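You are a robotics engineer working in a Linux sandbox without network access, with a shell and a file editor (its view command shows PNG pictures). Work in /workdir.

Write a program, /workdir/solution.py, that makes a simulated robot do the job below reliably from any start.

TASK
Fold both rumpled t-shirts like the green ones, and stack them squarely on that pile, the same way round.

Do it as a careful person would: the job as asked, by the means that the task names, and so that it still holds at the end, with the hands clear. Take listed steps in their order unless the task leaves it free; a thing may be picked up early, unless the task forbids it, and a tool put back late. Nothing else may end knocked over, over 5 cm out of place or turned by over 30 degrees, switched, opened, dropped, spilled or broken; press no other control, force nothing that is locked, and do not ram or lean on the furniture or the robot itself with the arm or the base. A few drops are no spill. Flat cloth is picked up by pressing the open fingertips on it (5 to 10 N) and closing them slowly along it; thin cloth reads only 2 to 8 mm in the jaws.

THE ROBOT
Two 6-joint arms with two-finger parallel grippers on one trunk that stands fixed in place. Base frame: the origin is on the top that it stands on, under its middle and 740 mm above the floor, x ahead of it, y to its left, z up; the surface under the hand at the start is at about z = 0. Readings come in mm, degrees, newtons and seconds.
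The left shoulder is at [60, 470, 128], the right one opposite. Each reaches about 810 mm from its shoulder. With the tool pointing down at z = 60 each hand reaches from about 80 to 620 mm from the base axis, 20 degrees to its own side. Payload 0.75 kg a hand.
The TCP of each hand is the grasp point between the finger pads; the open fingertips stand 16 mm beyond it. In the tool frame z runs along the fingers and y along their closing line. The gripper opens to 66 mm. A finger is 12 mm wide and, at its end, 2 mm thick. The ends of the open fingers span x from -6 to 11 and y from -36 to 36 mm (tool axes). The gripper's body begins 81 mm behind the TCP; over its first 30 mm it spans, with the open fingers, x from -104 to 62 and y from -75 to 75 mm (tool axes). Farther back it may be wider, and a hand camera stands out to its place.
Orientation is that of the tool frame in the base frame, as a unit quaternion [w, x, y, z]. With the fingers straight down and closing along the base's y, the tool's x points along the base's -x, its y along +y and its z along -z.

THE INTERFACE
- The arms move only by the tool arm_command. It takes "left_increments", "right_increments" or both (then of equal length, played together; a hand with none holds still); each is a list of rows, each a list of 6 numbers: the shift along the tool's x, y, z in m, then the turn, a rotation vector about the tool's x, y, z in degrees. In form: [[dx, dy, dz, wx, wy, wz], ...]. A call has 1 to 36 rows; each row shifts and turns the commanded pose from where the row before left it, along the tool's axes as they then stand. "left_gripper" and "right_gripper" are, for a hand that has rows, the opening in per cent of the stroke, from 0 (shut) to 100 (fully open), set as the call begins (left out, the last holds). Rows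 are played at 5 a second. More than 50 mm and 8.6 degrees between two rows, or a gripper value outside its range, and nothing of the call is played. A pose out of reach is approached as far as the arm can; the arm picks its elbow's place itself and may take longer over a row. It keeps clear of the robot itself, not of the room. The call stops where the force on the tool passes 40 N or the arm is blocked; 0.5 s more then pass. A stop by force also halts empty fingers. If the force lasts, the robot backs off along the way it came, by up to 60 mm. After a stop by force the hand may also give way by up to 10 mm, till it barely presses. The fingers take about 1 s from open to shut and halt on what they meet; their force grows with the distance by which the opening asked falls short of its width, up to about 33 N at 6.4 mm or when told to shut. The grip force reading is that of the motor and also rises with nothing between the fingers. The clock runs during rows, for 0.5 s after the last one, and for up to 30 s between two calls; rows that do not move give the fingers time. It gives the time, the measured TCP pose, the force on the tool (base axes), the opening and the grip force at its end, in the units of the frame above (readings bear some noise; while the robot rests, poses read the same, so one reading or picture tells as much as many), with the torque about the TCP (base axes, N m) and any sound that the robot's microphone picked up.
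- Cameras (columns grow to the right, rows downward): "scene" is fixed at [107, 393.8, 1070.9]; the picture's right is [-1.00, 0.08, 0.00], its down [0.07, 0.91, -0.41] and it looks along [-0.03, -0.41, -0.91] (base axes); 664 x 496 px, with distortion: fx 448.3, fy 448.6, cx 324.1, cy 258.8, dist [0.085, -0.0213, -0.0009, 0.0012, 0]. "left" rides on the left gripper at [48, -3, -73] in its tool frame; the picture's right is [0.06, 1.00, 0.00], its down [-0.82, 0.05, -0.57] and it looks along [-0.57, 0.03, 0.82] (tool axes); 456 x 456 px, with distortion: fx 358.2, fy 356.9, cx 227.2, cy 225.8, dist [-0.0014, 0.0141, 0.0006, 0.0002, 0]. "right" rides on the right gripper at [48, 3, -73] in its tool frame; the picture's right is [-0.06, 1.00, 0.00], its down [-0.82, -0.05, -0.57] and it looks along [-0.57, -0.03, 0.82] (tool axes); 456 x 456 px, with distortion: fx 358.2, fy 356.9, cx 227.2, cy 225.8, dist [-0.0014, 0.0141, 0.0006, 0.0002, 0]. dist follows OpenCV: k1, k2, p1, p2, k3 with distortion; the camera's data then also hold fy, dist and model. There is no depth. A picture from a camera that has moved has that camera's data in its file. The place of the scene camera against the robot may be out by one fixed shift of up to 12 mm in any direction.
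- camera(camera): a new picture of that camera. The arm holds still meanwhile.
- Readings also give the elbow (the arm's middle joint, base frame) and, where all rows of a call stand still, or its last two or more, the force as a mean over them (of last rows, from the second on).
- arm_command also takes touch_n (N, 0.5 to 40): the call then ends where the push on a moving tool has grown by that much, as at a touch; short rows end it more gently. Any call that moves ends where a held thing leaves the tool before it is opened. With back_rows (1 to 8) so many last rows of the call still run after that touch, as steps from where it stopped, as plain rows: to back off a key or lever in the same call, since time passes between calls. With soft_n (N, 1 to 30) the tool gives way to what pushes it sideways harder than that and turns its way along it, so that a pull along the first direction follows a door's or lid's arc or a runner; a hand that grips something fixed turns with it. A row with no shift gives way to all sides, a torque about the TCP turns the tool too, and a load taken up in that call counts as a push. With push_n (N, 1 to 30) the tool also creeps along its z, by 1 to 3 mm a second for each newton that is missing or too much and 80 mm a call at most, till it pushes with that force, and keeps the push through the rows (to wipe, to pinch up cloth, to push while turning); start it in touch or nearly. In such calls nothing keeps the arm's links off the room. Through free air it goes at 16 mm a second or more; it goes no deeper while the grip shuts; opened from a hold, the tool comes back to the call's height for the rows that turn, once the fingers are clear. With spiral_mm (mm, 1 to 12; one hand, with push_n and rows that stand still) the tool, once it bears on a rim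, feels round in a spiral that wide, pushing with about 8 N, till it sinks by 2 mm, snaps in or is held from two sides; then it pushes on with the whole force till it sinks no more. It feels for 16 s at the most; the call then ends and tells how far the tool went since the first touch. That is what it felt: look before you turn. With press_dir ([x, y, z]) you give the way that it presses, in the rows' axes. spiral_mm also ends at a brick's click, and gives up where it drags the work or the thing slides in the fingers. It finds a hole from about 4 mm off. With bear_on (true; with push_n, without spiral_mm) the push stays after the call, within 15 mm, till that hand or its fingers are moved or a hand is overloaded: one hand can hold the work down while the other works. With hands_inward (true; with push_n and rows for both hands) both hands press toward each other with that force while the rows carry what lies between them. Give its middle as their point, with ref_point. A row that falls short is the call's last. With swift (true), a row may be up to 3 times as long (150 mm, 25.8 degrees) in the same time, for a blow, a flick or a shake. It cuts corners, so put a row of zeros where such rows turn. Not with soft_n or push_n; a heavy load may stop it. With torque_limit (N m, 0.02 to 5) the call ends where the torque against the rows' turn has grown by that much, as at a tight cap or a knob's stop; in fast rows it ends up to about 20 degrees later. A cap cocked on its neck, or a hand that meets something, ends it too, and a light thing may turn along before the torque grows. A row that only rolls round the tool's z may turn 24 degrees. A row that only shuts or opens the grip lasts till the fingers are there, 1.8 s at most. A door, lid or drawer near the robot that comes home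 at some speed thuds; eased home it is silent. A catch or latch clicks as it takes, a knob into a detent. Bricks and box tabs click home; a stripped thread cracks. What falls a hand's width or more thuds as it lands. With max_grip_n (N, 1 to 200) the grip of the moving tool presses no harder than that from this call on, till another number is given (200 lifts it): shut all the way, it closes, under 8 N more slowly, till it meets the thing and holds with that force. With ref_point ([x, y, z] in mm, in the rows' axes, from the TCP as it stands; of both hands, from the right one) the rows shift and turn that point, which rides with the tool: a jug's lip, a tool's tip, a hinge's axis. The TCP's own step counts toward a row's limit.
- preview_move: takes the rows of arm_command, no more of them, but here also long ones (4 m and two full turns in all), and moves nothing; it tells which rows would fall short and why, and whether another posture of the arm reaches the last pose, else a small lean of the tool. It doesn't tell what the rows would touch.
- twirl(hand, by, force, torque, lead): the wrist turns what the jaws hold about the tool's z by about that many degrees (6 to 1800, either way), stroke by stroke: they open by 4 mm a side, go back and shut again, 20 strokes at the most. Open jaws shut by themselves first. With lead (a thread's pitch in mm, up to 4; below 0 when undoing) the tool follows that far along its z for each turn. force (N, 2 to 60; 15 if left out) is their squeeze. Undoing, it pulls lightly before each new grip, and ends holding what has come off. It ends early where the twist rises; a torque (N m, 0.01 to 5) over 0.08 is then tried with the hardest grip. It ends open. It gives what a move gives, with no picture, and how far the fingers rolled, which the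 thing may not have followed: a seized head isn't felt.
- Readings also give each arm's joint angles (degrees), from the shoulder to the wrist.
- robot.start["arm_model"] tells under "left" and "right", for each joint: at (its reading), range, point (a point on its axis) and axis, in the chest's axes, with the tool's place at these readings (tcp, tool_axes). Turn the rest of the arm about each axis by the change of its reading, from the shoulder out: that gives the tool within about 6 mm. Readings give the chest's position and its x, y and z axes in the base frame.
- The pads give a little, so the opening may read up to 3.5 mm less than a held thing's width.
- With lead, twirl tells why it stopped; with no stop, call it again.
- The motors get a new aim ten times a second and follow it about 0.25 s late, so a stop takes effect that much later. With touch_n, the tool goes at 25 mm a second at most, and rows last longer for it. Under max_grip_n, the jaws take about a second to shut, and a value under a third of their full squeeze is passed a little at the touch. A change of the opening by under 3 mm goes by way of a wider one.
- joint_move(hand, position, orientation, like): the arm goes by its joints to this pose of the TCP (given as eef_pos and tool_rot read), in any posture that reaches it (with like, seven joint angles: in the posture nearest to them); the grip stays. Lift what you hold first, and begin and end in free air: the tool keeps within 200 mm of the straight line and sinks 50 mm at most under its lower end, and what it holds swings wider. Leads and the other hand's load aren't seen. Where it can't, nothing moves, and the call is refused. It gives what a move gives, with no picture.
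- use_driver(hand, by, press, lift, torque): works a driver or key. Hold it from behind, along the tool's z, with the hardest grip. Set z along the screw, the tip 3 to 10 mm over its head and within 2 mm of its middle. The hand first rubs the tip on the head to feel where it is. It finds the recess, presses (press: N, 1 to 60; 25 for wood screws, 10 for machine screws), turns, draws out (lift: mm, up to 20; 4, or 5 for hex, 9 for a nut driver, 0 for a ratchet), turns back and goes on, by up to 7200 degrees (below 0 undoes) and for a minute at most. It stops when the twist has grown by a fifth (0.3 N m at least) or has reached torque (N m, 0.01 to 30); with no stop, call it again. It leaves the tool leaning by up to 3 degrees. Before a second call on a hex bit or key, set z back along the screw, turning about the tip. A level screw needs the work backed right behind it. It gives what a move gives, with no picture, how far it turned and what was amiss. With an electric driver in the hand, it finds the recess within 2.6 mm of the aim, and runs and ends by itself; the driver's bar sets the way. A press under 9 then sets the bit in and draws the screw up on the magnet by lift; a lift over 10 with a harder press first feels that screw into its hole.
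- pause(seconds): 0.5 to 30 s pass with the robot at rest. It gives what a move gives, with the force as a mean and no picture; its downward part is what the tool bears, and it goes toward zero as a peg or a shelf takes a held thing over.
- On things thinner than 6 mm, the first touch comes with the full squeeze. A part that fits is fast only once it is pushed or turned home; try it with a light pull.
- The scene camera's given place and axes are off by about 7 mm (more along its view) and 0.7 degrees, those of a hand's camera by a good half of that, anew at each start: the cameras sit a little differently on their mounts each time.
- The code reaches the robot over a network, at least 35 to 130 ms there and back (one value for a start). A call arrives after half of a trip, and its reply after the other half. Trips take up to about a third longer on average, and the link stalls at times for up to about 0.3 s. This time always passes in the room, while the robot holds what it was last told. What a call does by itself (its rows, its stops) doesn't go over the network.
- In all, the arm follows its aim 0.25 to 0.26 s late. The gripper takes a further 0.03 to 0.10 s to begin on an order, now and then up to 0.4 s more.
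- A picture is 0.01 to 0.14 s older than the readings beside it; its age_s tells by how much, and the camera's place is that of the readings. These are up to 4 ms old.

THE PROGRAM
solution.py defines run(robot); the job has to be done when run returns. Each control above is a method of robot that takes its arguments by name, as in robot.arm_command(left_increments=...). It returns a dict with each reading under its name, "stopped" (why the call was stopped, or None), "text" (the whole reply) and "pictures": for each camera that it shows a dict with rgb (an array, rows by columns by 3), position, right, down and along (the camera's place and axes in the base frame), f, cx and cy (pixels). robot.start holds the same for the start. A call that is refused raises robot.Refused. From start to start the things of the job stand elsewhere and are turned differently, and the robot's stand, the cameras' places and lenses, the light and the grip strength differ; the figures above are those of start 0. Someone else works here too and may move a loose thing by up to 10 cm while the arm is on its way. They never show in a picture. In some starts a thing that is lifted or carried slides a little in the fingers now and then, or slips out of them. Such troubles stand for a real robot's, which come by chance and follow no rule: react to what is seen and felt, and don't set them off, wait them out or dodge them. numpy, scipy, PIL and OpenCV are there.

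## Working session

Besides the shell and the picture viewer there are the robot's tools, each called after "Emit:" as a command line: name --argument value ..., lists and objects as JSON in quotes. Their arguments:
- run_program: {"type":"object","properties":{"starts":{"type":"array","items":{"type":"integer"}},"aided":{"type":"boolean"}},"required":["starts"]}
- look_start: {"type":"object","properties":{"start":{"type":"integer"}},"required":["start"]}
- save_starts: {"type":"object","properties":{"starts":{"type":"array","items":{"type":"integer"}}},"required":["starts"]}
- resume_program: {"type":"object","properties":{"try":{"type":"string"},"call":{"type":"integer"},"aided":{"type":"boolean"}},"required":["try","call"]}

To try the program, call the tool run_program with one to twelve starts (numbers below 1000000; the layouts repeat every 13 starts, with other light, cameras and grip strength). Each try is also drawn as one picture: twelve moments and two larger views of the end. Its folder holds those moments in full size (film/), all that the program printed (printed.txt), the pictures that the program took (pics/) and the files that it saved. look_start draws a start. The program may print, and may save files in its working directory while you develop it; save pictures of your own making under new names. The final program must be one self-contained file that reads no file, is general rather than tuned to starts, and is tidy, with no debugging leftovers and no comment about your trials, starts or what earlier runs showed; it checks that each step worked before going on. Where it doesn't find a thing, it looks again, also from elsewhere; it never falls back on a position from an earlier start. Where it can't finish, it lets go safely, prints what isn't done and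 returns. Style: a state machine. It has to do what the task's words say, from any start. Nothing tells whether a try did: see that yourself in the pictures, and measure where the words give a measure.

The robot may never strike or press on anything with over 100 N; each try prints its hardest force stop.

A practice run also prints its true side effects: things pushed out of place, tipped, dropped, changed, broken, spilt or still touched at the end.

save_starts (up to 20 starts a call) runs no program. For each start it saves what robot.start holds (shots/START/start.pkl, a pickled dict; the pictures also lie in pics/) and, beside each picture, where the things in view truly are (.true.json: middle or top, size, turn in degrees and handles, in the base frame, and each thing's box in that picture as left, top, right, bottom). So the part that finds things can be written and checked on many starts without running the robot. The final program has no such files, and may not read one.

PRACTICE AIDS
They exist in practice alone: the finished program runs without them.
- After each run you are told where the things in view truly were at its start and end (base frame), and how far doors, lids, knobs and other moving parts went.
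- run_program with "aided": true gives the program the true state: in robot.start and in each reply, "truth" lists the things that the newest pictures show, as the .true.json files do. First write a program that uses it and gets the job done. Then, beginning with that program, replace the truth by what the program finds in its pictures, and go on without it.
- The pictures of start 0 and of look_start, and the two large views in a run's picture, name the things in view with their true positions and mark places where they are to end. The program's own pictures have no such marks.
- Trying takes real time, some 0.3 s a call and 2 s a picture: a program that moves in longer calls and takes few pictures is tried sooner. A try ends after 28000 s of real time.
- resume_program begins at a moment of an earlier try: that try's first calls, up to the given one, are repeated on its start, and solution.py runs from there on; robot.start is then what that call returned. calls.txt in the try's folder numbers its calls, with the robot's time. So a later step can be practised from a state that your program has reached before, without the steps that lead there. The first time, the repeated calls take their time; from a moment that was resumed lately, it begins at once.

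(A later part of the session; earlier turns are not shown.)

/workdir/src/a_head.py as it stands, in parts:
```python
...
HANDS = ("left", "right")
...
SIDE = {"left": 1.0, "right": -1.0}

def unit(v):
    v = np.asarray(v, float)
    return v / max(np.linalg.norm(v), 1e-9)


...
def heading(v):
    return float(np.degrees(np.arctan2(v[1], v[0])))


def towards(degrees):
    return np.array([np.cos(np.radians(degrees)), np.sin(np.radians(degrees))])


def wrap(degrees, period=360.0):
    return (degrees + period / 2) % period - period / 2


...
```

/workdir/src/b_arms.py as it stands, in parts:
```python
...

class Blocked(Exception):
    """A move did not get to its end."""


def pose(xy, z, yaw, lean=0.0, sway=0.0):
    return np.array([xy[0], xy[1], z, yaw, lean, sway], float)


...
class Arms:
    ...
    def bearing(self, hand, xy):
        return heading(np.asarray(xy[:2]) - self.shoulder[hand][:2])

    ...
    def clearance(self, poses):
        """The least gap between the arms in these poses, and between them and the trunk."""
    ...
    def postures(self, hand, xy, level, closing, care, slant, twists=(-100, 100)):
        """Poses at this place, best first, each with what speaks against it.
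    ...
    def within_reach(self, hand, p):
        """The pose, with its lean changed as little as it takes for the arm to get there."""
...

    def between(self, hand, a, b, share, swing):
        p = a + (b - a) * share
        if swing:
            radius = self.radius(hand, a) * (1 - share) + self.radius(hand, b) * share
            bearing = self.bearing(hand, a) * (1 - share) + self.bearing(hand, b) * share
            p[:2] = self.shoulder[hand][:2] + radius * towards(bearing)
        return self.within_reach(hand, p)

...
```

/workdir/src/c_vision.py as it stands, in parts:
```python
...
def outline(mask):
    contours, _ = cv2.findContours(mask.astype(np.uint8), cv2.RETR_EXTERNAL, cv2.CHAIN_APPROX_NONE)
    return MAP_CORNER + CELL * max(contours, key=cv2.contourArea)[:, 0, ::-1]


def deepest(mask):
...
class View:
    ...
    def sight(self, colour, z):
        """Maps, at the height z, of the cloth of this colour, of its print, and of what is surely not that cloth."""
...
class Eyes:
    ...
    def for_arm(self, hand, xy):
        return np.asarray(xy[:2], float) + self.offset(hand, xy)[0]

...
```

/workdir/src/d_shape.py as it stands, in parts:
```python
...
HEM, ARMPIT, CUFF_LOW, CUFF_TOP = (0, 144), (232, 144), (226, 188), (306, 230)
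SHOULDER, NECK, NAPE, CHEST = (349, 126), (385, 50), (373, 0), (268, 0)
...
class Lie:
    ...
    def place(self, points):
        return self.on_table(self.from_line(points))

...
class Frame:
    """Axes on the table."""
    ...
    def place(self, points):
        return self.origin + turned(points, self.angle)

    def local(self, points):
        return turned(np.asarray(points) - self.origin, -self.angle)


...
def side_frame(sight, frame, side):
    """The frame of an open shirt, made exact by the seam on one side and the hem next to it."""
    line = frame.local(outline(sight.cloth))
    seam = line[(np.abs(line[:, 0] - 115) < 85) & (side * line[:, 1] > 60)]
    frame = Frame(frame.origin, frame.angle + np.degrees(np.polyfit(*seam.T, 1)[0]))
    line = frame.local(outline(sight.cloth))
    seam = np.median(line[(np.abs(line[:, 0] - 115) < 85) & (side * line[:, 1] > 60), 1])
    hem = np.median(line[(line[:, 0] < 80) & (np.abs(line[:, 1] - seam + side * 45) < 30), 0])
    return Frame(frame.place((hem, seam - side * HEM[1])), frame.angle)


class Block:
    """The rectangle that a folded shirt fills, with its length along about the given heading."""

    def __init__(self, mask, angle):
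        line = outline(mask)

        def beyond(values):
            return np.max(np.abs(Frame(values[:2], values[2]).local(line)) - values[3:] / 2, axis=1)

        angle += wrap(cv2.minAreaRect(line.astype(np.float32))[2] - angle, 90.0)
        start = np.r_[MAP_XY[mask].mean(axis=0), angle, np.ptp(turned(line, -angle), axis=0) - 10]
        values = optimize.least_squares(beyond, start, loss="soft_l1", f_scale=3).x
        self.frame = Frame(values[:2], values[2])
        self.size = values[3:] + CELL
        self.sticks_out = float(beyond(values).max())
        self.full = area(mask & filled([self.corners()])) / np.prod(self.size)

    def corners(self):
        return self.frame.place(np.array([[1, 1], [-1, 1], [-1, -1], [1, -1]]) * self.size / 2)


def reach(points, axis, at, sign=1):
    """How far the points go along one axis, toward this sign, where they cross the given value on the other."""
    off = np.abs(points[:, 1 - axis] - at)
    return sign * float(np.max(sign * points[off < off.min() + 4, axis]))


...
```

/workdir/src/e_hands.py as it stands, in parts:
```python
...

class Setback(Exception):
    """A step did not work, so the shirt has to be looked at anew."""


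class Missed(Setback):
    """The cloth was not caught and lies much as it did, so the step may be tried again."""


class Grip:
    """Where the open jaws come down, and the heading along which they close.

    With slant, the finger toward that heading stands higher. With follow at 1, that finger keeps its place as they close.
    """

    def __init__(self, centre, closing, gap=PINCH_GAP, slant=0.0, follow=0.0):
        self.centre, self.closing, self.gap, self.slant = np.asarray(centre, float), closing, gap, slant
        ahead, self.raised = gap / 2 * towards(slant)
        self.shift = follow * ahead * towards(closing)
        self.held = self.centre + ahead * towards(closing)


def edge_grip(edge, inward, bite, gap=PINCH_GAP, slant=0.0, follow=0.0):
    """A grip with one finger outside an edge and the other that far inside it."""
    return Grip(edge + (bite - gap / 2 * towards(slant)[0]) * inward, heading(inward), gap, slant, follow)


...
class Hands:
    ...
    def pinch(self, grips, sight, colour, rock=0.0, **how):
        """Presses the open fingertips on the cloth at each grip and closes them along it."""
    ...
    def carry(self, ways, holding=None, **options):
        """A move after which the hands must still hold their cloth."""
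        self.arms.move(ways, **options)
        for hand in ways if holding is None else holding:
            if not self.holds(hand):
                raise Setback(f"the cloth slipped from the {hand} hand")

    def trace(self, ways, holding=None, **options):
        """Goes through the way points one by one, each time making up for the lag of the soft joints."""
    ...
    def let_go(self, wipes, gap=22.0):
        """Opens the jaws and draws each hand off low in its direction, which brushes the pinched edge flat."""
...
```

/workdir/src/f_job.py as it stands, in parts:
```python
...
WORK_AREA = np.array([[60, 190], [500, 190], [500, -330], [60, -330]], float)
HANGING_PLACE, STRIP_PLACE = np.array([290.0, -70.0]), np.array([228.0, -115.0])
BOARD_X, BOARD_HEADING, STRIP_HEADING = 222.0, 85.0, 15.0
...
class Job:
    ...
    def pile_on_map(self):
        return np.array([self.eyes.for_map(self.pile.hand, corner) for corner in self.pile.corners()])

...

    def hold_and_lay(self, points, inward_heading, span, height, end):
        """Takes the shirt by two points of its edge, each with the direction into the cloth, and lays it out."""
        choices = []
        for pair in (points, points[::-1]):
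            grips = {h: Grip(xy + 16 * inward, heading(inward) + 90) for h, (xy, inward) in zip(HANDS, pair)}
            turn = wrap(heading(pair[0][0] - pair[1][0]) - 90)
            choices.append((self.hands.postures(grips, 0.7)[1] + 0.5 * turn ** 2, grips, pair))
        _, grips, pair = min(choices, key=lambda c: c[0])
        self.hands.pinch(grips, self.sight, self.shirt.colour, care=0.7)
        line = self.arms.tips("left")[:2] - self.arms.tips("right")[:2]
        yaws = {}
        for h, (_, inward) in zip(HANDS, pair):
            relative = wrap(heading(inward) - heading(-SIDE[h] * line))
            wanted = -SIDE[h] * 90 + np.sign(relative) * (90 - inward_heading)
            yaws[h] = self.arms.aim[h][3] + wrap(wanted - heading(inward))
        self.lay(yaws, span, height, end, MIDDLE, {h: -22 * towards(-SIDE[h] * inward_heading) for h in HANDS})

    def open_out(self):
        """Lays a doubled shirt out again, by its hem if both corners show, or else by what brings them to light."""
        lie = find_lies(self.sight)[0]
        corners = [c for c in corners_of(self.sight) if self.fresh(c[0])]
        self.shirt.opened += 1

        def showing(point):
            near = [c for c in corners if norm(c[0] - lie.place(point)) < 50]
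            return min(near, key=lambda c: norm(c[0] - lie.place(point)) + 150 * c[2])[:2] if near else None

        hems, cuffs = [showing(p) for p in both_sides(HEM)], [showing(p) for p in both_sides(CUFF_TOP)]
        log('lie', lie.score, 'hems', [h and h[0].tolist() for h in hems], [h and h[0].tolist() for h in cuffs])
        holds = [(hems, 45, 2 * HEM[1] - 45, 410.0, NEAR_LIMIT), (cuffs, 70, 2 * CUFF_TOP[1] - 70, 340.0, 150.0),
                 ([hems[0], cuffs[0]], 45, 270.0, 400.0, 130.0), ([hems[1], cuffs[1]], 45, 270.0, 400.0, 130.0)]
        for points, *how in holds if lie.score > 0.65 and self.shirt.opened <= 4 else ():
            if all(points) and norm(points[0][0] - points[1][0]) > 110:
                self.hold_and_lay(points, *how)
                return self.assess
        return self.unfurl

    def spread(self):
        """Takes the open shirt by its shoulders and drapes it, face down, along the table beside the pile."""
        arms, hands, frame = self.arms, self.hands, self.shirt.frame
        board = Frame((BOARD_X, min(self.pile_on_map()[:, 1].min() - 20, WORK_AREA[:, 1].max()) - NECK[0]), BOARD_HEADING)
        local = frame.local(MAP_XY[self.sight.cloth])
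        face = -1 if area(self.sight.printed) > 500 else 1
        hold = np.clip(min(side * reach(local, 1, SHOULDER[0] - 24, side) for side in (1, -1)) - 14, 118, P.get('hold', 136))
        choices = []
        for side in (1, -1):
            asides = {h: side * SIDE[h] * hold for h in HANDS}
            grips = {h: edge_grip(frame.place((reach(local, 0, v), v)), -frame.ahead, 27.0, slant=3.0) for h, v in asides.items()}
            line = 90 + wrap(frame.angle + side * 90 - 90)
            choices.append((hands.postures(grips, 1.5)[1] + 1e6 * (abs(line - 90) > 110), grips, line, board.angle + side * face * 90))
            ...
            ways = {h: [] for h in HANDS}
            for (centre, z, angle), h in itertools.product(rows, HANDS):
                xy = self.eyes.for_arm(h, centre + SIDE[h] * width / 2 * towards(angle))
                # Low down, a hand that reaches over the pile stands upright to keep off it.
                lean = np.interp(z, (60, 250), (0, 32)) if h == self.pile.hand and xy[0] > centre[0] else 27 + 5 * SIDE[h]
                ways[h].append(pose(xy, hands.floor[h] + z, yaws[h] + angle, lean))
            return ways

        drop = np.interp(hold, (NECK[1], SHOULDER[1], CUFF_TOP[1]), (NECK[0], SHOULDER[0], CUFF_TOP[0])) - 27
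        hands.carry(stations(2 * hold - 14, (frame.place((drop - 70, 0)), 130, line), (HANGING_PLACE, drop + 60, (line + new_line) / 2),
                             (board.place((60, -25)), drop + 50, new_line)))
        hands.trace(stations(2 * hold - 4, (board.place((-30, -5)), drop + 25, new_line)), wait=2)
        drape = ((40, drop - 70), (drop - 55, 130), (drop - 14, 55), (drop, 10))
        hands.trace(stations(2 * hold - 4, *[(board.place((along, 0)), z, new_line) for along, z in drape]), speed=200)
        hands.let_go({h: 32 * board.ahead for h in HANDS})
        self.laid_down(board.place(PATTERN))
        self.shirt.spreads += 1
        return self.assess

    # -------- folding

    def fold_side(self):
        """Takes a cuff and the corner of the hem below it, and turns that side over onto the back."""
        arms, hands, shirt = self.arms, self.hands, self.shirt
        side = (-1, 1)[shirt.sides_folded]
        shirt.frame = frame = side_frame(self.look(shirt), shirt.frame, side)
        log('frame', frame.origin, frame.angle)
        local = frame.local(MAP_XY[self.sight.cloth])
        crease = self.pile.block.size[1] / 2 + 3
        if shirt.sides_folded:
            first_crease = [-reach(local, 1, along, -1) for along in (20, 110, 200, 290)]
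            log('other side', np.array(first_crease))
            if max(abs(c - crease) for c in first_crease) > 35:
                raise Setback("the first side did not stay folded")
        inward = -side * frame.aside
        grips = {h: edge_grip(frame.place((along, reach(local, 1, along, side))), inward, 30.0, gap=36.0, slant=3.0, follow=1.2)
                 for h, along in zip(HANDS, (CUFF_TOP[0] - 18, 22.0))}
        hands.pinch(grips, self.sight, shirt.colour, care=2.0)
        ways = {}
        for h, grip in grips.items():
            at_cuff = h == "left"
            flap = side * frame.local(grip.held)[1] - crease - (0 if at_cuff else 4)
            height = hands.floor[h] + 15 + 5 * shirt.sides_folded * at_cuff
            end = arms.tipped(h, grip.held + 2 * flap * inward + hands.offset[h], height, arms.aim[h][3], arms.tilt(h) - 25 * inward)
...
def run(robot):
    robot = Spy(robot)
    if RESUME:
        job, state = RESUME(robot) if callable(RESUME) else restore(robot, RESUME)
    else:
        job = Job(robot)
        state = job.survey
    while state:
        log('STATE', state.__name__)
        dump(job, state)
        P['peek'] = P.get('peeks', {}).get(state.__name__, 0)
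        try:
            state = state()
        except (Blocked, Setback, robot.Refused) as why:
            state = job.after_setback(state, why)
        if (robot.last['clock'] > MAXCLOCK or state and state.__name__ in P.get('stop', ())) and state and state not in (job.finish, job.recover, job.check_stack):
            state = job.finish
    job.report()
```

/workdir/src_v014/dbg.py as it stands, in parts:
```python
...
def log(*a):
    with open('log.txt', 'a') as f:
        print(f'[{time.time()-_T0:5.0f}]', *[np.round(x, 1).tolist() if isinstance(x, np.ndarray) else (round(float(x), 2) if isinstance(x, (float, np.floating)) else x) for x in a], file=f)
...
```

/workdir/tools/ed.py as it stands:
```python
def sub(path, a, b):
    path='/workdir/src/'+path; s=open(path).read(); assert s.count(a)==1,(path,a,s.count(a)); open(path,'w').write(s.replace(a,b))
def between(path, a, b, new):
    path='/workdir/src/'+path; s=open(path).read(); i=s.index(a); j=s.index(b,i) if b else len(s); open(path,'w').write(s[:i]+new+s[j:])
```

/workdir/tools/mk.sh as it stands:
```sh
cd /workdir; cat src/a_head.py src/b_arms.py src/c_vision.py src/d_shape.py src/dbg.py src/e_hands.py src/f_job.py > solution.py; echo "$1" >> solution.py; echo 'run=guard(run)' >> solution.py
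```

```bash
cd /workdir && cat tools/mock.py; python /tmp/m3.py 63 2>&1 | cut -c1-220
```

```text
import sys,os,pickle,runpy,json,glob,time,numpy as np,cv2
sys.path.insert(0,'/workdir/tools')
from geo import project
from scipy.spatial.transform import Rotation as R
class Robot:
    class Refused(Exception): pass
    def __init__(s,st):
        s.start=pickle.load(open(f'/workdir/shots/{st}/start.pkl','rb'))
        s.start['truth']=json.load(open(f'/workdir/shots/{st}/pics/000_scene.true.json'))['things']
        s.s=dict(s.start);s.rel={};s.scene=s.start['pictures']['scene']
        for h in('left','right'):
            p,M=s.pose(h);c=s.start['pictures'][h]
            s.rel[h]={k:M.T@(c[k]-(p if k=='position' else 0)) for k in('position','right','down','along')}
    def load(s,f): s.scene=pickle.load(open(f,'rb'))['pictures']['scene']
    def draw(s,poly,colour=(75,120,150)):
        s.scene=dict(s.scene);im=s.scene['rgb'].copy()
        def px(q): q=np.array(q,float);return project(s.scene,np.c_[q,np.full(len(q),4)]).round().astype(np.int32)
        u,v=px([[100,-250]])[0];g=im[v,u].astype(float)
        cv2.fillPoly(im,[px([[30,190],[530,190],[530,-340],[30,-340]])],g.tolist());cv2.fillPoly(im,[px(poly)],(g*colour/160).tolist());s.scene['rgb']=im
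    def ground(s,p): return 41 if 240<p[0]<460 and 195<p[1]<390 else 3
    def pose(s,h):
        q=s.s[h+'_tool_rot'];return np.array(s.s[h+'_eef_pos']),R.from_quat([*q[1:],q[0]]).as_matrix()
    def arm_command(s,**k):
        json.dumps(k);s.s=dict(s.s);m=3 if k.get('swift') else 1
        ls={len(k[a]) for a in k if 'incr' in a};assert len(ls)==1 and 1<=max(ls)<=36
        s.s['stopped']=None
        for h in('left','right'):
            if h+'_increments' not in k: continue
            p,M=s.pose(h)
            for i,r in enumerate(k[h+'_increments']):
                assert np.linalg.norm(r[:3])<=.05*m and np.linalg.norm(r[3:])<=8.6*m
                p=p+M@r[:3]*1000;M=M@R.from_rotvec(r[3:],degrees=True).as_matrix()
                if 'touch_n' in k and i>=2: s.s['stopped']='the force on the tool changed by as much as was asked';break
            if 'push_n' in k:
                t=p+M@[2,0,16];p=p+M[:,2]*(s.ground(t)-t[2])/M[2,2]
            q=R.from_matrix(M).as_quat();s.s[h+'_eef_pos']=p.round(1).tolist();s.s[h+'_tool_rot']=[q[3],*q[:3]]
            if h+'_gripper' in k: s.s[h+'_opening']=max(3,k[h+'_gripper']*.66)
        s.s['clock']+=max(ls)*.2+.6
        return {**s.s,'pictures':{},'text':''}
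    def pause(s,seconds):
        s.s['clock']+=seconds;return s.s
    def camera(s,camera):
        c=dict(s.scene)
        if camera!='scene':
            c=dict(s.start['pictures'][camera]);p,M=s.pose(camera)
            for k,v in s.rel[camera].items(): c[k]=M@v+(p if k=='position' else 0)
            v,u=np.mgrid[:c['rgb'].shape[0],:c['rgb'].shape[1]]
            d=((u-c['cx'])/c['f'])[...,None]*c['right']+((v-c['cy'])/c['f'])[...,None]*c['down']+c['along']
            P=c['position']+d*((s.ground(p)-c['position'][2])/np.minimum(d[...,2],-.01))[...,None]
            uv=project(s.scene,P).astype(np.float32);c['rgb']=cv2.remap(s.scene['rgb'],uv[...,0],uv[...,1],cv2.INTER_LINEAR)
        return {'pictures':{camera:c},'truth':s.start['truth'],'text':'','stopped':None}
def setup(st,as_start=None):
    d=f'/tmp/mock_start{as_start or st}';os.system(f'rm -rf {d}');os.makedirs(d);os.chdir(d)
    G={};exec(compile(open('/workdir/solution.py').read(),'/workdir/solution.py','exec'),G);r=Robot(st);J=G['Job'](G['Spy'](r))
    A=J.arms;plan=A.plan
    def checked(ways,speed,swing):
        rows=plan(ways,speed,swing);n=len(next(iter(rows.values())))
        c=min(A.clearance({h:rows[h][i] if h in rows else A.sent[h] for h in G['HANDS']}) for i in range(n))
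        st=max(A.strain(h,p,[p[4]])[0] for h in rows for p in rows[h]);tw=max(abs(p[3]-A.bearing(h,p)) for h in rows for p in rows[h])
        ro=max(A.forearm_roll(h,p)*(abs(p[5])>2) for h in rows for p in rows[h])
        if c<8 or st>0 or tw>165 or ro>65: print('   WARN clear %.0f strain %.0f twist %.0f roll %.0f'%(c,st,tw,ro),{h:np.round(rows[h][-1]).tolist() for h in rows})
        return rows
    A.plan=checked
    def go(name):
        t=time.time();c=r.s['clock']
        try: nx=getattr(J,name)();nx=nx and nx.__name__
        except G['Setback'] as e: nx='SETBACK '+str(e)
        print(name,'->',nx,'sim %.0f cpu %.1f'%(r.s['clock']-c,time.time()-t))
    return G,r,J,go
[    2] pinch {'left': [102.0, 79.0, 22.0, -88.0, 0.0, 3.0], 'right': [107.0, -194.0, 22.0, 92.0, 1.0, -3.0]} 38.75
[    4] pinch {'left': [103.0, 82.0, 22.0, -88.0, 0.0, 3.0], 'right': [107.0, -193.0, 22.0, 92.0, 1.0, -3.0]} 42.37
[    5] pinch {'left': [405.0, 84.0, 22.0, -90.0, -2.0, -2.0], 'right': [404.0, -190.0, 22.0, 90.0, -2.0, 2.0]} 41.9
[    7] pinch {'left': [406.0, 79.0, 22.0, -90.0, -2.0, -2.0], 'right': [405.0, -192.0, 22.0, 90.0, -2.0, 2.0]} 39.2
[    8] pinch {'left': [390.0, 123.0, 22.0, -5.0, 2.0, -2.0], 'right': [117.0, 154.0, 22.0, 130.0, 19.0, 23.0]} 80.82
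[    9] pinch {'left': [390.0, 124.0, 22.0, -5.0, 2.0, -2.0], 'right': [115.0, 151.0, 22.0, 130.0, 19.0, 23.0]} 81.93
survey -> measure_pile sim 1 cpu 0.4
measure_pile -> next_shirt sim 9 cpu 0.9
next_shirt -> make_room sim 0 cpu 0.0
assess -> spread sim 2 cpu 0.4
   WARN clear 90 strain 15 twist 121 roll 0 {'left': [360.0, -239.0, 343.0, -185.0, 89.0, -0.0], 'right': [92.0, -217.0, 343.0, -5.0, -1.0, 0.0]}
   WARN clear 72 strain 2 twist 120 roll 0 {'left': [361.0, -168.0, 248.0, -185.0, 56.0, -0.0], 'right': [93.0, -146.0, 248.0, -5.0, 11.0, -0.0]}
spread -> assess sim 24 cpu 1.4
assess -> spread sim 4 cpu 0.4
   WARN clear 3 strain 0 twist 128 roll 0 {'left': [115.0, 77.0, 130.0, -5.0, 32.0, -0.0], 'right': [380.0, 50.0, 130.0, 175.0, 22.0, 0.0]}
spread -> assess sim 24 cpu 1.2
assess -> spread sim 4 cpu 0.3
   WARN clear 2 strain 0 twist 128 roll 0 {'left': [115.0, 76.0, 130.0, -5.0, 32.0, 0.0], 'right': [379.0, 49.0, 130.0, 175.0, 22.0, -0.0]}
spread -> assess sim 23 cpu 0.9
assess -> spread sim 4 cpu 0.3
   WARN clear 90 strain 15 twist 121 roll 0 {'left': [358.0, -241.0, 343.0, -185.0, 90.0, 0.0], 'right': [91.0, -218.0, 343.0, -5.0, -1.0, -0.0]}
   WARN clear 72 strain 6 twist 120 roll 0 {'left': [363.0, -177.0, 248.0, -185.0, 58.0, 0.0], 'right': [92.0, -147.0, 248.0, -5.0, 11.0, 0.0]}
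spread -> assess sim 24 cpu 0.9
assess -> fold_side sim 4 cpu 0.3
   WARN clear -14 strain 0 twist 99 roll 26 {'left': [385.0, -157.0, 369.0, -5.0, 75.0, 0.0], 'right': [124.0, -131.0, 369.0, 175.0, 22.0, 0.0]}
   WARN clear 111 strain 15 twist 95 roll 0 {'left': [360.0, -240.0, 343.0, -5.0, 90.0, 0.0], 'right': [91.0, -214.0, 345.0, 175.0, 0.0, 0.0]}
   WARN clear 100 strain 6 twist 91 roll 0 {'left': [363.0, -176.0, 248.0, -5.0, 58.0, 0.0], 'right': [92.0, -144.0, 251.0, 175.0, 12.0, 0.0]}
   WARN clear -26 strain 0 twist 91 roll 0 {'left': [383.0, 48.0, 130.0, -5.0, 12.0, 0.0], 'right': [110.0, 77.0, 133.0, 175.0, 22.0, 0.0]}
spread -> assess sim 24 cpu 0.9
assess -> fold_side sim 4 cpu 0.3
   WARN clear -13 strain 0 twist 311 roll 26 {'left': [128.0, -129.0, 369.0, 175.0, 50.0, 0.0], 'right': [382.0, -156.0, 369.0, 355.0, 22.0, 0.0]}
   WARN clear 22 strain 0 twist 322 roll 0 {'left': [95.0, -217.0, 343.0, 180.0, 65.0, 0.0], 'right': [358.0, -240.0, 344.0, 360.0, 22.0, -0.0]}
   WARN clear 23 strain 0 twist 321 roll 0 {'left': [96.0, -147.0, 248.0, 180.0, 34.0, 0.0], 'right': [360.0, -170.0, 250.0, 360.0, 22.0, -0.0]}
   WARN clear -31 strain 0 twist 312 roll 0 {'left': [115.0, 77.0, 130.0, 180.0, 32.0, -0.0], 'right': [378.0, 51.0, 132.0, 360.0, 22.0, -0.0]}
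   WARN clear 100 strain 0 twist 301 roll 0 {'left': [118.0, 118.0, 55.0, 180.0, 32.0, -0.0], 'right': [381.0, 92.0, 56.0, 360.0, 22.0, -0.0]}
   WARN clear 104 strain 0 twist 299 roll 0 {'left': [120.0, 132.0, 10.0, 180.0, 27.0, -0.0], 'right': [382.0, 105.0, 11.0, 360.0, 23.0, -0.0]}
   WARN clear 108 strain 0 twist 299 roll 0 {'left': [120.0, 132.0, 10.0, 180.0, 27.0, -0.0], 'right': [382.0, 105.0, 11.0, 360.0, 23.0, -0.0]}
   WARN clear 49 strain 0 twist 292 roll 0 {'left': [121.0, 148.0, 10.0, -175.0, 27.0, -0.0], 'right': [383.0, 121.0, 11.0, 5.0, 27.0, -0.0]}
spread -> assess sim 37 cpu 1.0
assess -> fold_side sim 4 cpu 0.3
fold_side -> fold_side sim 18 cpu 0.7
fold_side -> swing_strip sim 20 cpu 0.8
swing_strip -> fold_in_half sim 15 cpu 0.7
fold_in_half -> stack sim 23 cpu 0.9
   WARN clear 31 strain 1 twist 76 roll 23 {'left': [352.0, 348.0, 276.0, 0.0, 9.0, -21.0], 'right': [351.0, 233.0, 276.0, -0.0, 79.0, 0.0]}
   WARN clear 78 strain 12 twist 66 roll 23 {'left': [411.0, 348.0, 247.0, 0.0, 8.0, -22.0], 'right': [410.0, 233.0, 247.0, -0.0, 81.0, -0.0]}
   WARN clear 78 strain 8 twist 65 roll 23 {'left': [392.0, 348.0, 182.0, 0.0, 8.0, -22.0], 'right': [391.0, 233.0, 181.0, -0.0, 73.0, -0.0]}
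stack -> check_stack sim 30 cpu 0.9
check_stack -> assess sim 5 cpu 0.2
recover -> stack sim 5 cpu 0.0
8
finish -> None sim 1 cpu 0.0
```

```bash
cd /workdir && cat > /tmp/e.py <<'EOF'
exec(open('/workdir/tools/ed.py').read())
sub('a_head.py', '''def unit(v):''', '''class Setback(Exception):
    """A step did not work, so the shirt has to be looked at anew."""


class Missed(Setback):
    """The cloth was not caught and lies much as it did, so the step may be tried again."""


class Blocked(Setback):
    """A move did not get to its end."""


def unit(v):''')
between('b_arms.py', 'class Blocked', 'def pose', '')
between('e_hands.py', 'class Setback', 'class Grip', '')
sub('f_job.py', 'except (Blocked, Setback, robot.Refused)', 'except (Setback, robot.Refused)')
sub('c_vision.py', '''cv2.CHAIN_APPROX_NONE)
''', '''cv2.CHAIN_APPROX_NONE)
    if not contours:
        raise Setback("there is no cloth where it should be")
''')
sub('d_shape.py', '''    off = np.abs(points[:, 1 - axis] - at)
''', '''    if not len(points):
        raise Setback("there is no cloth where it should be")
    off = np.abs(points[:, 1 - axis] - at)
''')
between('d_shape.py', '''    line = frame.local(outline(sight.cloth))
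    seam = line[''', '''

class Block''', '''    def edge(middle, size):
        line = frame.local(outline(sight.cloth))
        part = line[np.all(np.abs(line - middle) < size, axis=1)]
        if len(part) < 10:
            raise Setback("the shirt does not lie where it was spread")
        return part

    along_seam = (115, side * 200), (85, 140)
    frame = Frame(frame.origin, frame.angle + np.degrees(np.polyfit(*edge(*along_seam).T, 1)[0]))
    seam = np.median(edge(*along_seam)[:, 1])
    hem = np.median(edge((-20, seam - side * 45), (100, 30))[:, 0])
    return Frame(frame.place((hem, seam - side * HEM[1])), frame.angle)
''')
sub('b_arms.py', '''    def between(self''', '''    def can_follow(self, ways):
        """Whether the hands can be at these way points without meeting anything or twisting too far."""
        for points in zip(*ways.values()):
            poses = {h: self.within_reach(h, p) for h, p in zip(ways, points)}
            if self.clearance(poses) < -8 or any(abs(p[3] - self.bearing(h, p)) > 160 for h, p in poses.items()):
                return False
        return True

    def between(self''')
between('f_job.py', '    def hold_and_lay', '''        self.hands.pinch(grips, self.sight, self.shirt.colour, care=0.7)''', '''    def best_hold(self, points):
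        """For two points of the edge, each with the direction into the cloth: the cost, the grips and the points by hand."""
        choices = []
        for pair in (points, points[::-1]):
            grips = {h: Grip(xy + 16 * inward, heading(inward) + 90) for h, (xy, inward) in zip(HANDS, pair)}
            turn = wrap(heading(pair[0][0] - pair[1][0]) - 90)
            choices.append((self.hands.postures(grips, 0.7)[1] + 0.5 * turn ** 2, grips, pair))
        return min(choices, key=lambda c: c[0])

    def hold_and_lay(self, grips, pair, inward_heading, span, height, end):
''')
sub('f_job.py', '''                self.hold_and_lay(points, *how)
                return self.assess
''', '''                cost, *hold = self.best_hold(points)
                if cost < 8000:
                    self.hold_and_lay(*hold, *how)
                    return self.assess
''')
between('f_job.py', '''        choices = []
        for side in (1, -1):
            asides''', '''        hands.let_go({h: 32 * board.ahead''', '''        drop = np.interp(hold, (NECK[1], SHOULDER[1], CUFF_TOP[1]), (NECK[0], SHOULDER[0], CUFF_TOP[0])) - 27

        def stations(yaws, width, *rows):
            ways = {h: [] for h in HANDS}
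            for (centre, z, angle), h in itertools.product(rows, HANDS):
                xy = self.eyes.for_arm(h, centre + SIDE[h] * width / 2 * towards(angle))
                # Low down, a hand that reaches over the pile stands upright to keep off it.
                lean = np.interp(z, (60, 250), (0, 32)) if h == self.pile.hand and xy[0] > centre[0] else 27 + 5 * SIDE[h]
                ways[h].append(pose(xy, hands.floor[h] + z, yaws[h] + angle, lean))
            return ways

        def drape(yaws, angle):
            path = ((40, drop - 70), (drop - 55, 130), (drop - 14, 55), (drop, 10))
            return stations(yaws, 2 * hold - 4, *[(board.place((along, 0)), z, angle) for along, z in path])

        choices = []
        for side in (1, -1):
            asides = {h: side * SIDE[h] * hold for h in HANDS}
            grips = {h: edge_grip(frame.place((reach(local, 0, v), v)), -frame.ahead, 27.0, slant=3.0) for h, v in asides.items()}
            line, new_line = 90 + wrap(frame.angle + side * 90 - 90), board.angle + side * face * 90
            poses, cost = hands.postures(grips, 1.5)
            if poses and abs(line - 90) <= 110:
                yaws = {h: p[3] - line - wrap(p[3] - line, 180.0) for h, p in poses.items()}
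                if arms.can_follow(drape(yaws, new_line)):
                    choices.append((cost, grips, yaws, line, new_line))
        if not choices:
            return self.open_out
        _, grips, yaws, line, new_line = min(choices, key=lambda c: c[0])
        log('spread hold', hold, line, new_line, board.origin)
        hands.pinch(grips, self.sight, self.shirt.colour, care=1.5)
        hands.carry(stations(yaws, 2 * hold - 14, (frame.place((drop - 70, 0)), 130, line),
                             (HANGING_PLACE, drop + 60, (line + new_line) / 2), (board.place((60, -25)), drop + 50, new_line)))
        hands.trace(stations(yaws, 2 * hold - 4, (board.place((-30, -5)), drop + 25, new_line)), wait=2)
        hands.trace(drape(yaws, new_line), speed=200)
''')
EOF
python /tmp/e.py && sh tools/mk.sh "LIMIT=2;MAXCLOCK=650;P=dict(hold=134+16*(START%2),peeks=dict(stack=1))" && python /tmp/m3.py 63 2>&1 | cut -c1-220; cat /tmp/m4.py; python /tmp/m4.py 2>&1 | cut -c1-200
```

```text
[    2] pinch {'left': [108.0, 93.0, 22.0, -88.0, 0.0, 3.0], 'right': [115.0, -208.0, 22.0, 92.0, 1.0, -3.0]} 54.16
[    4] pinch {'left': [109.0, 96.0, 22.0, -88.0, 0.0, 3.0], 'right': [114.0, -205.0, 22.0, 92.0, 1.0, -3.0]} 57.22
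[    6] pinch {'left': [399.0, 98.0, 22.0, -90.0, -2.0, -2.0], 'right': [396.0, -203.0, 22.0, 90.0, -2.0, 2.0]} 68.58
[    7] pinch {'left': [400.0, 93.0, 22.0, -90.0, -2.0, -2.0], 'right': [397.0, -206.0, 22.0, 90.0, -2.0, 2.0]} 67.16
[    8] pinch {'left': [105.0, 149.0, 22.0, -5.0, 3.0, -1.0], 'right': [401.0, 118.0, 22.0, 40.0, 37.0, -16.0]} 62.95
[    8] pinch {'left': [105.0, 149.0, 22.0, -5.0, 3.0, -1.0], 'right': [401.0, 118.0, 22.0, 40.0, 37.0, -16.0]} 62.95
survey -> measure_pile sim 1 cpu 0.4
measure_pile -> next_shirt sim 9 cpu 1.0
next_shirt -> make_room sim 0 cpu 0.0
assess -> spread sim 2 cpu 0.3
   WARN clear 108 strain 15 twist 122 roll 0 {'left': [373.0, -236.0, 337.0, -185.0, 89.0, -0.0], 'right': [78.0, -214.0, 337.0, -5.0, -0.0, 0.0]}
   WARN clear 87 strain 5 twist 121 roll 0 {'left': [375.0, -170.0, 242.0, -185.0, 57.0, -0.0], 'right': [79.0, -143.0, 242.0, -5.0, 12.0, -0.0]}
   WARN clear -3 strain 0 twist 133 roll 0 {'left': [395.0, 46.0, 130.0, -185.0, 12.0, -0.0], 'right': [99.0, 73.0, 130.0, -5.0, 22.0, 0.0]}
spread -> assess sim 24 cpu 1.5
assess -> spread sim 4 cpu 0.4
   WARN clear -10 strain 0 twist 129 roll 0 {'left': [101.0, 73.0, 130.0, -5.0, 32.0, -0.0], 'right': [393.0, 44.0, 130.0, 175.0, 22.0, 0.0]}
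spread -> assess sim 24 cpu 1.1
assess -> spread sim 4 cpu 0.3
   WARN clear -10 strain 0 twist 129 roll 0 {'left': [100.0, 72.0, 130.0, -5.0, 32.0, 0.0], 'right': [393.0, 42.0, 130.0, 175.0, 22.0, -0.0]}
spread -> assess sim 23 cpu 1.0
assess -> spread sim 4 cpu 0.3
   WARN clear 107 strain 15 twist 122 roll 0 {'left': [370.0, -238.0, 337.0, -185.0, 89.0, 0.0], 'right': [77.0, -214.0, 337.0, -5.0, -0.0, -0.0]}
   WARN clear 87 strain 10 twist 121 roll 0 {'left': [377.0, -178.0, 242.0, -185.0, 60.0, 0.0], 'right': [78.0, -144.0, 242.0, -5.0, 12.0, -0.0]}
   WARN clear -4 strain 0 twist 133 roll 0 {'left': [396.0, 39.0, 130.0, -185.0, 12.0, 0.0], 'right': [98.0, 73.0, 130.0, -5.0, 22.0, -0.0]}
spread -> assess sim 24 cpu 1.0
assess -> fold_side sim 4 cpu 0.3
   WARN clear -10 strain 0 twist 83 roll 0 {'left': [100.0, 72.0, 130.0, -5.0, 32.0, -0.0], 'right': [395.0, 44.0, 133.0, -5.0, 22.0, -0.0]}
spread -> assess sim 23 cpu 1.1
assess -> fold_side sim 3 cpu 0.5
spread -> open_out sim 0 cpu 0.4
assess -> spread sim 0 cpu 0.4
fold_side -> fold_side sim 18 cpu 1.1
fold_side -> swing_strip sim 20 cpu 1.0
swing_strip -> fold_in_half sim 15 cpu 0.9
   WARN clear 9 strain 0 twist 144 roll 20 {'left': [130.0, -68.0, 96.0, -75.0, 20.0, 13.0], 'right': [161.0, -204.0, 97.0, -75.0, 5.0, 6.0]}
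fold_in_half -> stack sim 23 cpu 1.7
   WARN clear 32 strain 0 twist 76 roll 23 {'left': [352.0, 348.0, 276.0, 0.0, 9.0, -21.0], 'right': [350.0, 232.0, 276.0, -0.0, 78.0, 0.0]}
   WARN clear 80 strain 10 twist 66 roll 23 {'left': [411.0, 348.0, 247.0, 0.0, 8.0, -22.0], 'right': [408.0, 232.0, 247.0, -0.0, 81.0, -0.0]}
   WARN clear 80 strain 7 twist 65 roll 23 {'left': [392.0, 348.0, 182.0, 0.0, 8.0, -22.0], 'right': [389.0, 232.0, 181.0, -0.0, 72.0, -0.0]}
stack -> check_stack sim 30 cpu 1.5
check_stack -> assess sim 5 cpu 0.3
recover -> stack sim 5 cpu 0.1
8
finish -> None sim 1 cpu 0.0
import sys;sys.path.insert(0,'/workdir/tools')
from mock import *
G,r,J,go=setup(7,13)
fs=sorted(glob.glob('/workdir/runs/007_start7/rec/*scene.pkl'));r.load(fs[0])
for s in 'survey measure_pile next_shirt make_room assess unfurl'.split(): go(s)
r.load(fs[-1]);go('assess');go('open_out')
survey -> measure_pile sim 1 cpu 0.4
measure_pile -> next_shirt sim 9 cpu 1.0
next_shirt -> make_room sim 0 cpu 0.0
make_room -> make_room sim 12 cpu 0.6
assess -> unfurl sim 1 cpu 0.1
   WARN clear -16 strain 0 twist 13 roll 29 {'right': [162.0, 119.0, 32.0, 93.0, 39.0, 9.0]}
unfurl -> assess sim 51 cpu 2.6
   WARN clear 211 strain 0 twist 47 roll 0 {'left': [380.0, 470.0, 200.0, 0.0, 0.0, 0.0], 'right': [380.0, -470.0, 200.0, 0.0, 0.0, 0.0]}
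assess -> open_out sim 3 cpu 0.4
   WARN clear 193 strain 0 twist 82 roll 0 {'left': [431.0, 69.0, 410.0, 30.0, 47.0, 0.0], 'right': [428.0, -226.0, 410.0, -45.0, 29.0, 0.0]}
open_out -> assess sim 21 cpu 1.8
```

```bash
cd /workdir && cat > /tmp/e.py <<'EOF'
exec(open('/workdir/tools/ed.py').read())
b='''        board = Frame((BOARD_X, min(self.pile_on_map()[:, 1].min() - 20, WORK_AREA[:, 1].max()) - NECK[0]), BOARD_HEADING)
'''
sub('f_job.py', b, '')
sub('f_job.py', '''CUFF_TOP[0])) - 27
''', '''CUFF_TOP[0])) - 27
        collar = min(self.pile_on_map()[:, 1].min() - 20, WORK_AREA[:, 1].max())
        board = Frame((max(BOARD_X, hold + 84), collar - NECK[0]), BOARD_HEADING)
''')
EOF
python /tmp/e.py && sh tools/mk.sh "LIMIT=2;MAXCLOCK=680;P=dict(hold=134+16*(START%2),peeks=dict(stack=1))" && python /tmp/m3.py 63 2>&1 | cut -c1-220 | grep -v pinch; cp -r src src_v016
```

```text
survey -> measure_pile sim 1 cpu 0.5
measure_pile -> next_shirt sim 9 cpu 1.1
next_shirt -> make_room sim 0 cpu 0.0
assess -> spread sim 2 cpu 0.4
   WARN clear 107 strain 15 twist 123 roll 0 {'left': [382.0, -232.0, 337.0, -185.0, 89.0, -0.0], 'right': [90.0, -214.0, 337.0, -5.0, -1.0, 0.0]}
   WARN clear 89 strain 7 twist 122 roll 0 {'left': [387.0, -170.0, 242.0, -185.0, 59.0, -0.0], 'right': [91.0, -144.0, 242.0, -5.0, 12.0, -0.0]}
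   WARN clear 8 strain 0 twist 134 roll 0 {'left': [407.0, 46.0, 130.0, -185.0, 12.0, -0.0], 'right': [111.0, 73.0, 130.0, -5.0, 22.0, 0.0]}
spread -> assess sim 24 cpu 1.5
assess -> spread sim 4 cpu 0.4
   WARN clear 1 strain 0 twist 130 roll 0 {'left': [113.0, 72.0, 130.0, -5.0, 32.0, -0.0], 'right': [405.0, 44.0, 130.0, 175.0, 22.0, 0.0]}
spread -> assess sim 24 cpu 1.6
assess -> spread sim 4 cpu 0.4
   WARN clear 0 strain 0 twist 130 roll 0 {'left': [112.0, 72.0, 130.0, -5.0, 32.0, 0.0], 'right': [405.0, 41.0, 130.0, 175.0, 22.0, -0.0]}
spread -> assess sim 23 cpu 1.3
assess -> spread sim 4 cpu 0.4
   WARN clear 106 strain 15 twist 123 roll 0 {'left': [380.0, -233.0, 337.0, -185.0, 89.0, 0.0], 'right': [89.0, -214.0, 337.0, -5.0, -1.0, -0.0]}
   WARN clear 90 strain 12 twist 122 roll 0 {'left': [389.0, -179.0, 242.0, -185.0, 62.0, 0.0], 'right': [90.0, -144.0, 242.0, -5.0, 12.0, 0.0]}
   WARN clear 7 strain 0 twist 134 roll 0 {'left': [408.0, 39.0, 130.0, -185.0, 12.0, 0.0], 'right': [110.0, 73.0, 130.0, -5.0, 22.0, -0.0]}
spread -> assess sim 24 cpu 1.4
assess -> fold_side sim 4 cpu 0.4
   WARN clear -27 strain 0 twist 97 roll 37 {'left': [411.0, -159.0, 364.0, -5.0, 78.0, 0.0], 'right': [122.0, -128.0, 364.0, 175.0, 22.0, 0.0]}
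   WARN clear 125 strain 15 twist 95 roll 0 {'left': [381.0, -233.0, 337.0, -5.0, 89.0, 0.0], 'right': [89.0, -210.0, 342.0, 175.0, 1.0, 0.0]}
   WARN clear 97 strain 11 twist 91 roll 0 {'left': [389.0, -177.0, 242.0, -5.0, 61.0, 0.0], 'right': [90.0, -140.0, 248.0, 175.0, 13.0, 0.0]}
   WARN clear -28 strain 0 twist 90 roll 0 {'left': [408.0, 40.0, 130.0, -5.0, 12.0, 0.0], 'right': [109.0, 74.0, 135.0, 175.0, 22.0, 0.0]}
spread -> assess sim 24 cpu 1.2
assess -> fold_side sim 4 cpu 0.5
spread -> open_out sim 0 cpu 0.3
assess -> spread sim 0 cpu 0.4
fold_side -> fold_side sim 18 cpu 1.1
fold_side -> swing_strip sim 20 cpu 1.1
swing_strip -> fold_in_half sim 15 cpu 1.0
   WARN clear 7 strain 0 twist 144 roll 20 {'left': [127.0, -67.0, 96.0, -75.0, 20.0, 13.0], 'right': [161.0, -204.0, 97.0, -75.0, 5.0, 6.0]}
fold_in_half -> stack sim 23 cpu 1.4
   WARN clear 7 strain 0 twist 37 roll 17 {'left': [323.0, 275.0, 300.0, 0.0, -11.0, -9.0]}
   WARN clear 80 strain 10 twist 66 roll 23 {'left': [411.0, 348.0, 247.0, 0.0, 8.0, -22.0], 'right': [406.0, 232.0, 247.0, -0.0, 81.0, -0.0]}
   WARN clear 80 strain 7 twist 65 roll 23 {'left': [392.0, 348.0, 182.0, 0.0, 8.0, -22.0], 'right': [387.0, 232.0, 181.0, -0.0, 72.0, -0.0]}
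stack -> check_stack sim 30 cpu 1.4
check_stack -> assess sim 5 cpu 0.2
recover -> stack sim 5 cpu 0.1
8
finish -> None sim 1 cpu 0.0
```

```bash
cd /workdir && cat > /tmp/e.py <<'EOF'
exec(open('/workdir/tools/ed.py').read())
between('b_arms.py', '''        """Whether the hands can be at these way points''', '''            if self.clearance(poses) < -8''', '''        """Whether the hands can go through these way points without meeting anything or twisting too far."""
        for points in zip(*(np.concatenate([np.linspace(a, b, 5) for a, b in zip(w, w[1:])]) for w in ways.values())):
            poses = {h: self.within_reach(h, p) for h, p in zip(ways, points)}
''')
EOF
python /tmp/e.py && sh tools/mk.sh "LIMIT=2;MAXCLOCK=680;P=dict(hold=134+16*(START%2),peeks=dict(stack=1))" && python /tmp/m3.py 63 2>&1 | cut -c1-220 | grep -v -e pinch -e WARN; rm -rf src_v016; cp -r src src_v016
```

```text
survey -> measure_pile sim 1 cpu 0.4
measure_pile -> next_shirt sim 9 cpu 0.8
next_shirt -> make_room sim 0 cpu 0.0
assess -> spread sim 2 cpu 0.3
spread -> assess sim 24 cpu 1.1
assess -> spread sim 4 cpu 0.3
spread -> assess sim 24 cpu 1.2
assess -> spread sim 4 cpu 0.4
spread -> assess sim 23 cpu 1.3
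assess -> spread sim 4 cpu 0.4
spread -> assess sim 24 cpu 1.3
assess -> fold_side sim 4 cpu 0.4
spread -> assess sim 23 cpu 1.2
assess -> fold_side sim 3 cpu 0.4
spread -> open_out sim 0 cpu 0.3
assess -> spread sim 0 cpu 0.4
fold_side -> fold_side sim 18 cpu 1.0
fold_side -> swing_strip sim 20 cpu 1.1
swing_strip -> fold_in_half sim 15 cpu 1.0
fold_in_half -> stack sim 23 cpu 1.0
stack -> check_stack sim 30 cpu 1.1
check_stack -> assess sim 5 cpu 0.2
recover -> stack sim 5 cpu 0.0
8
finish -> None sim 1 cpu 0.0
```

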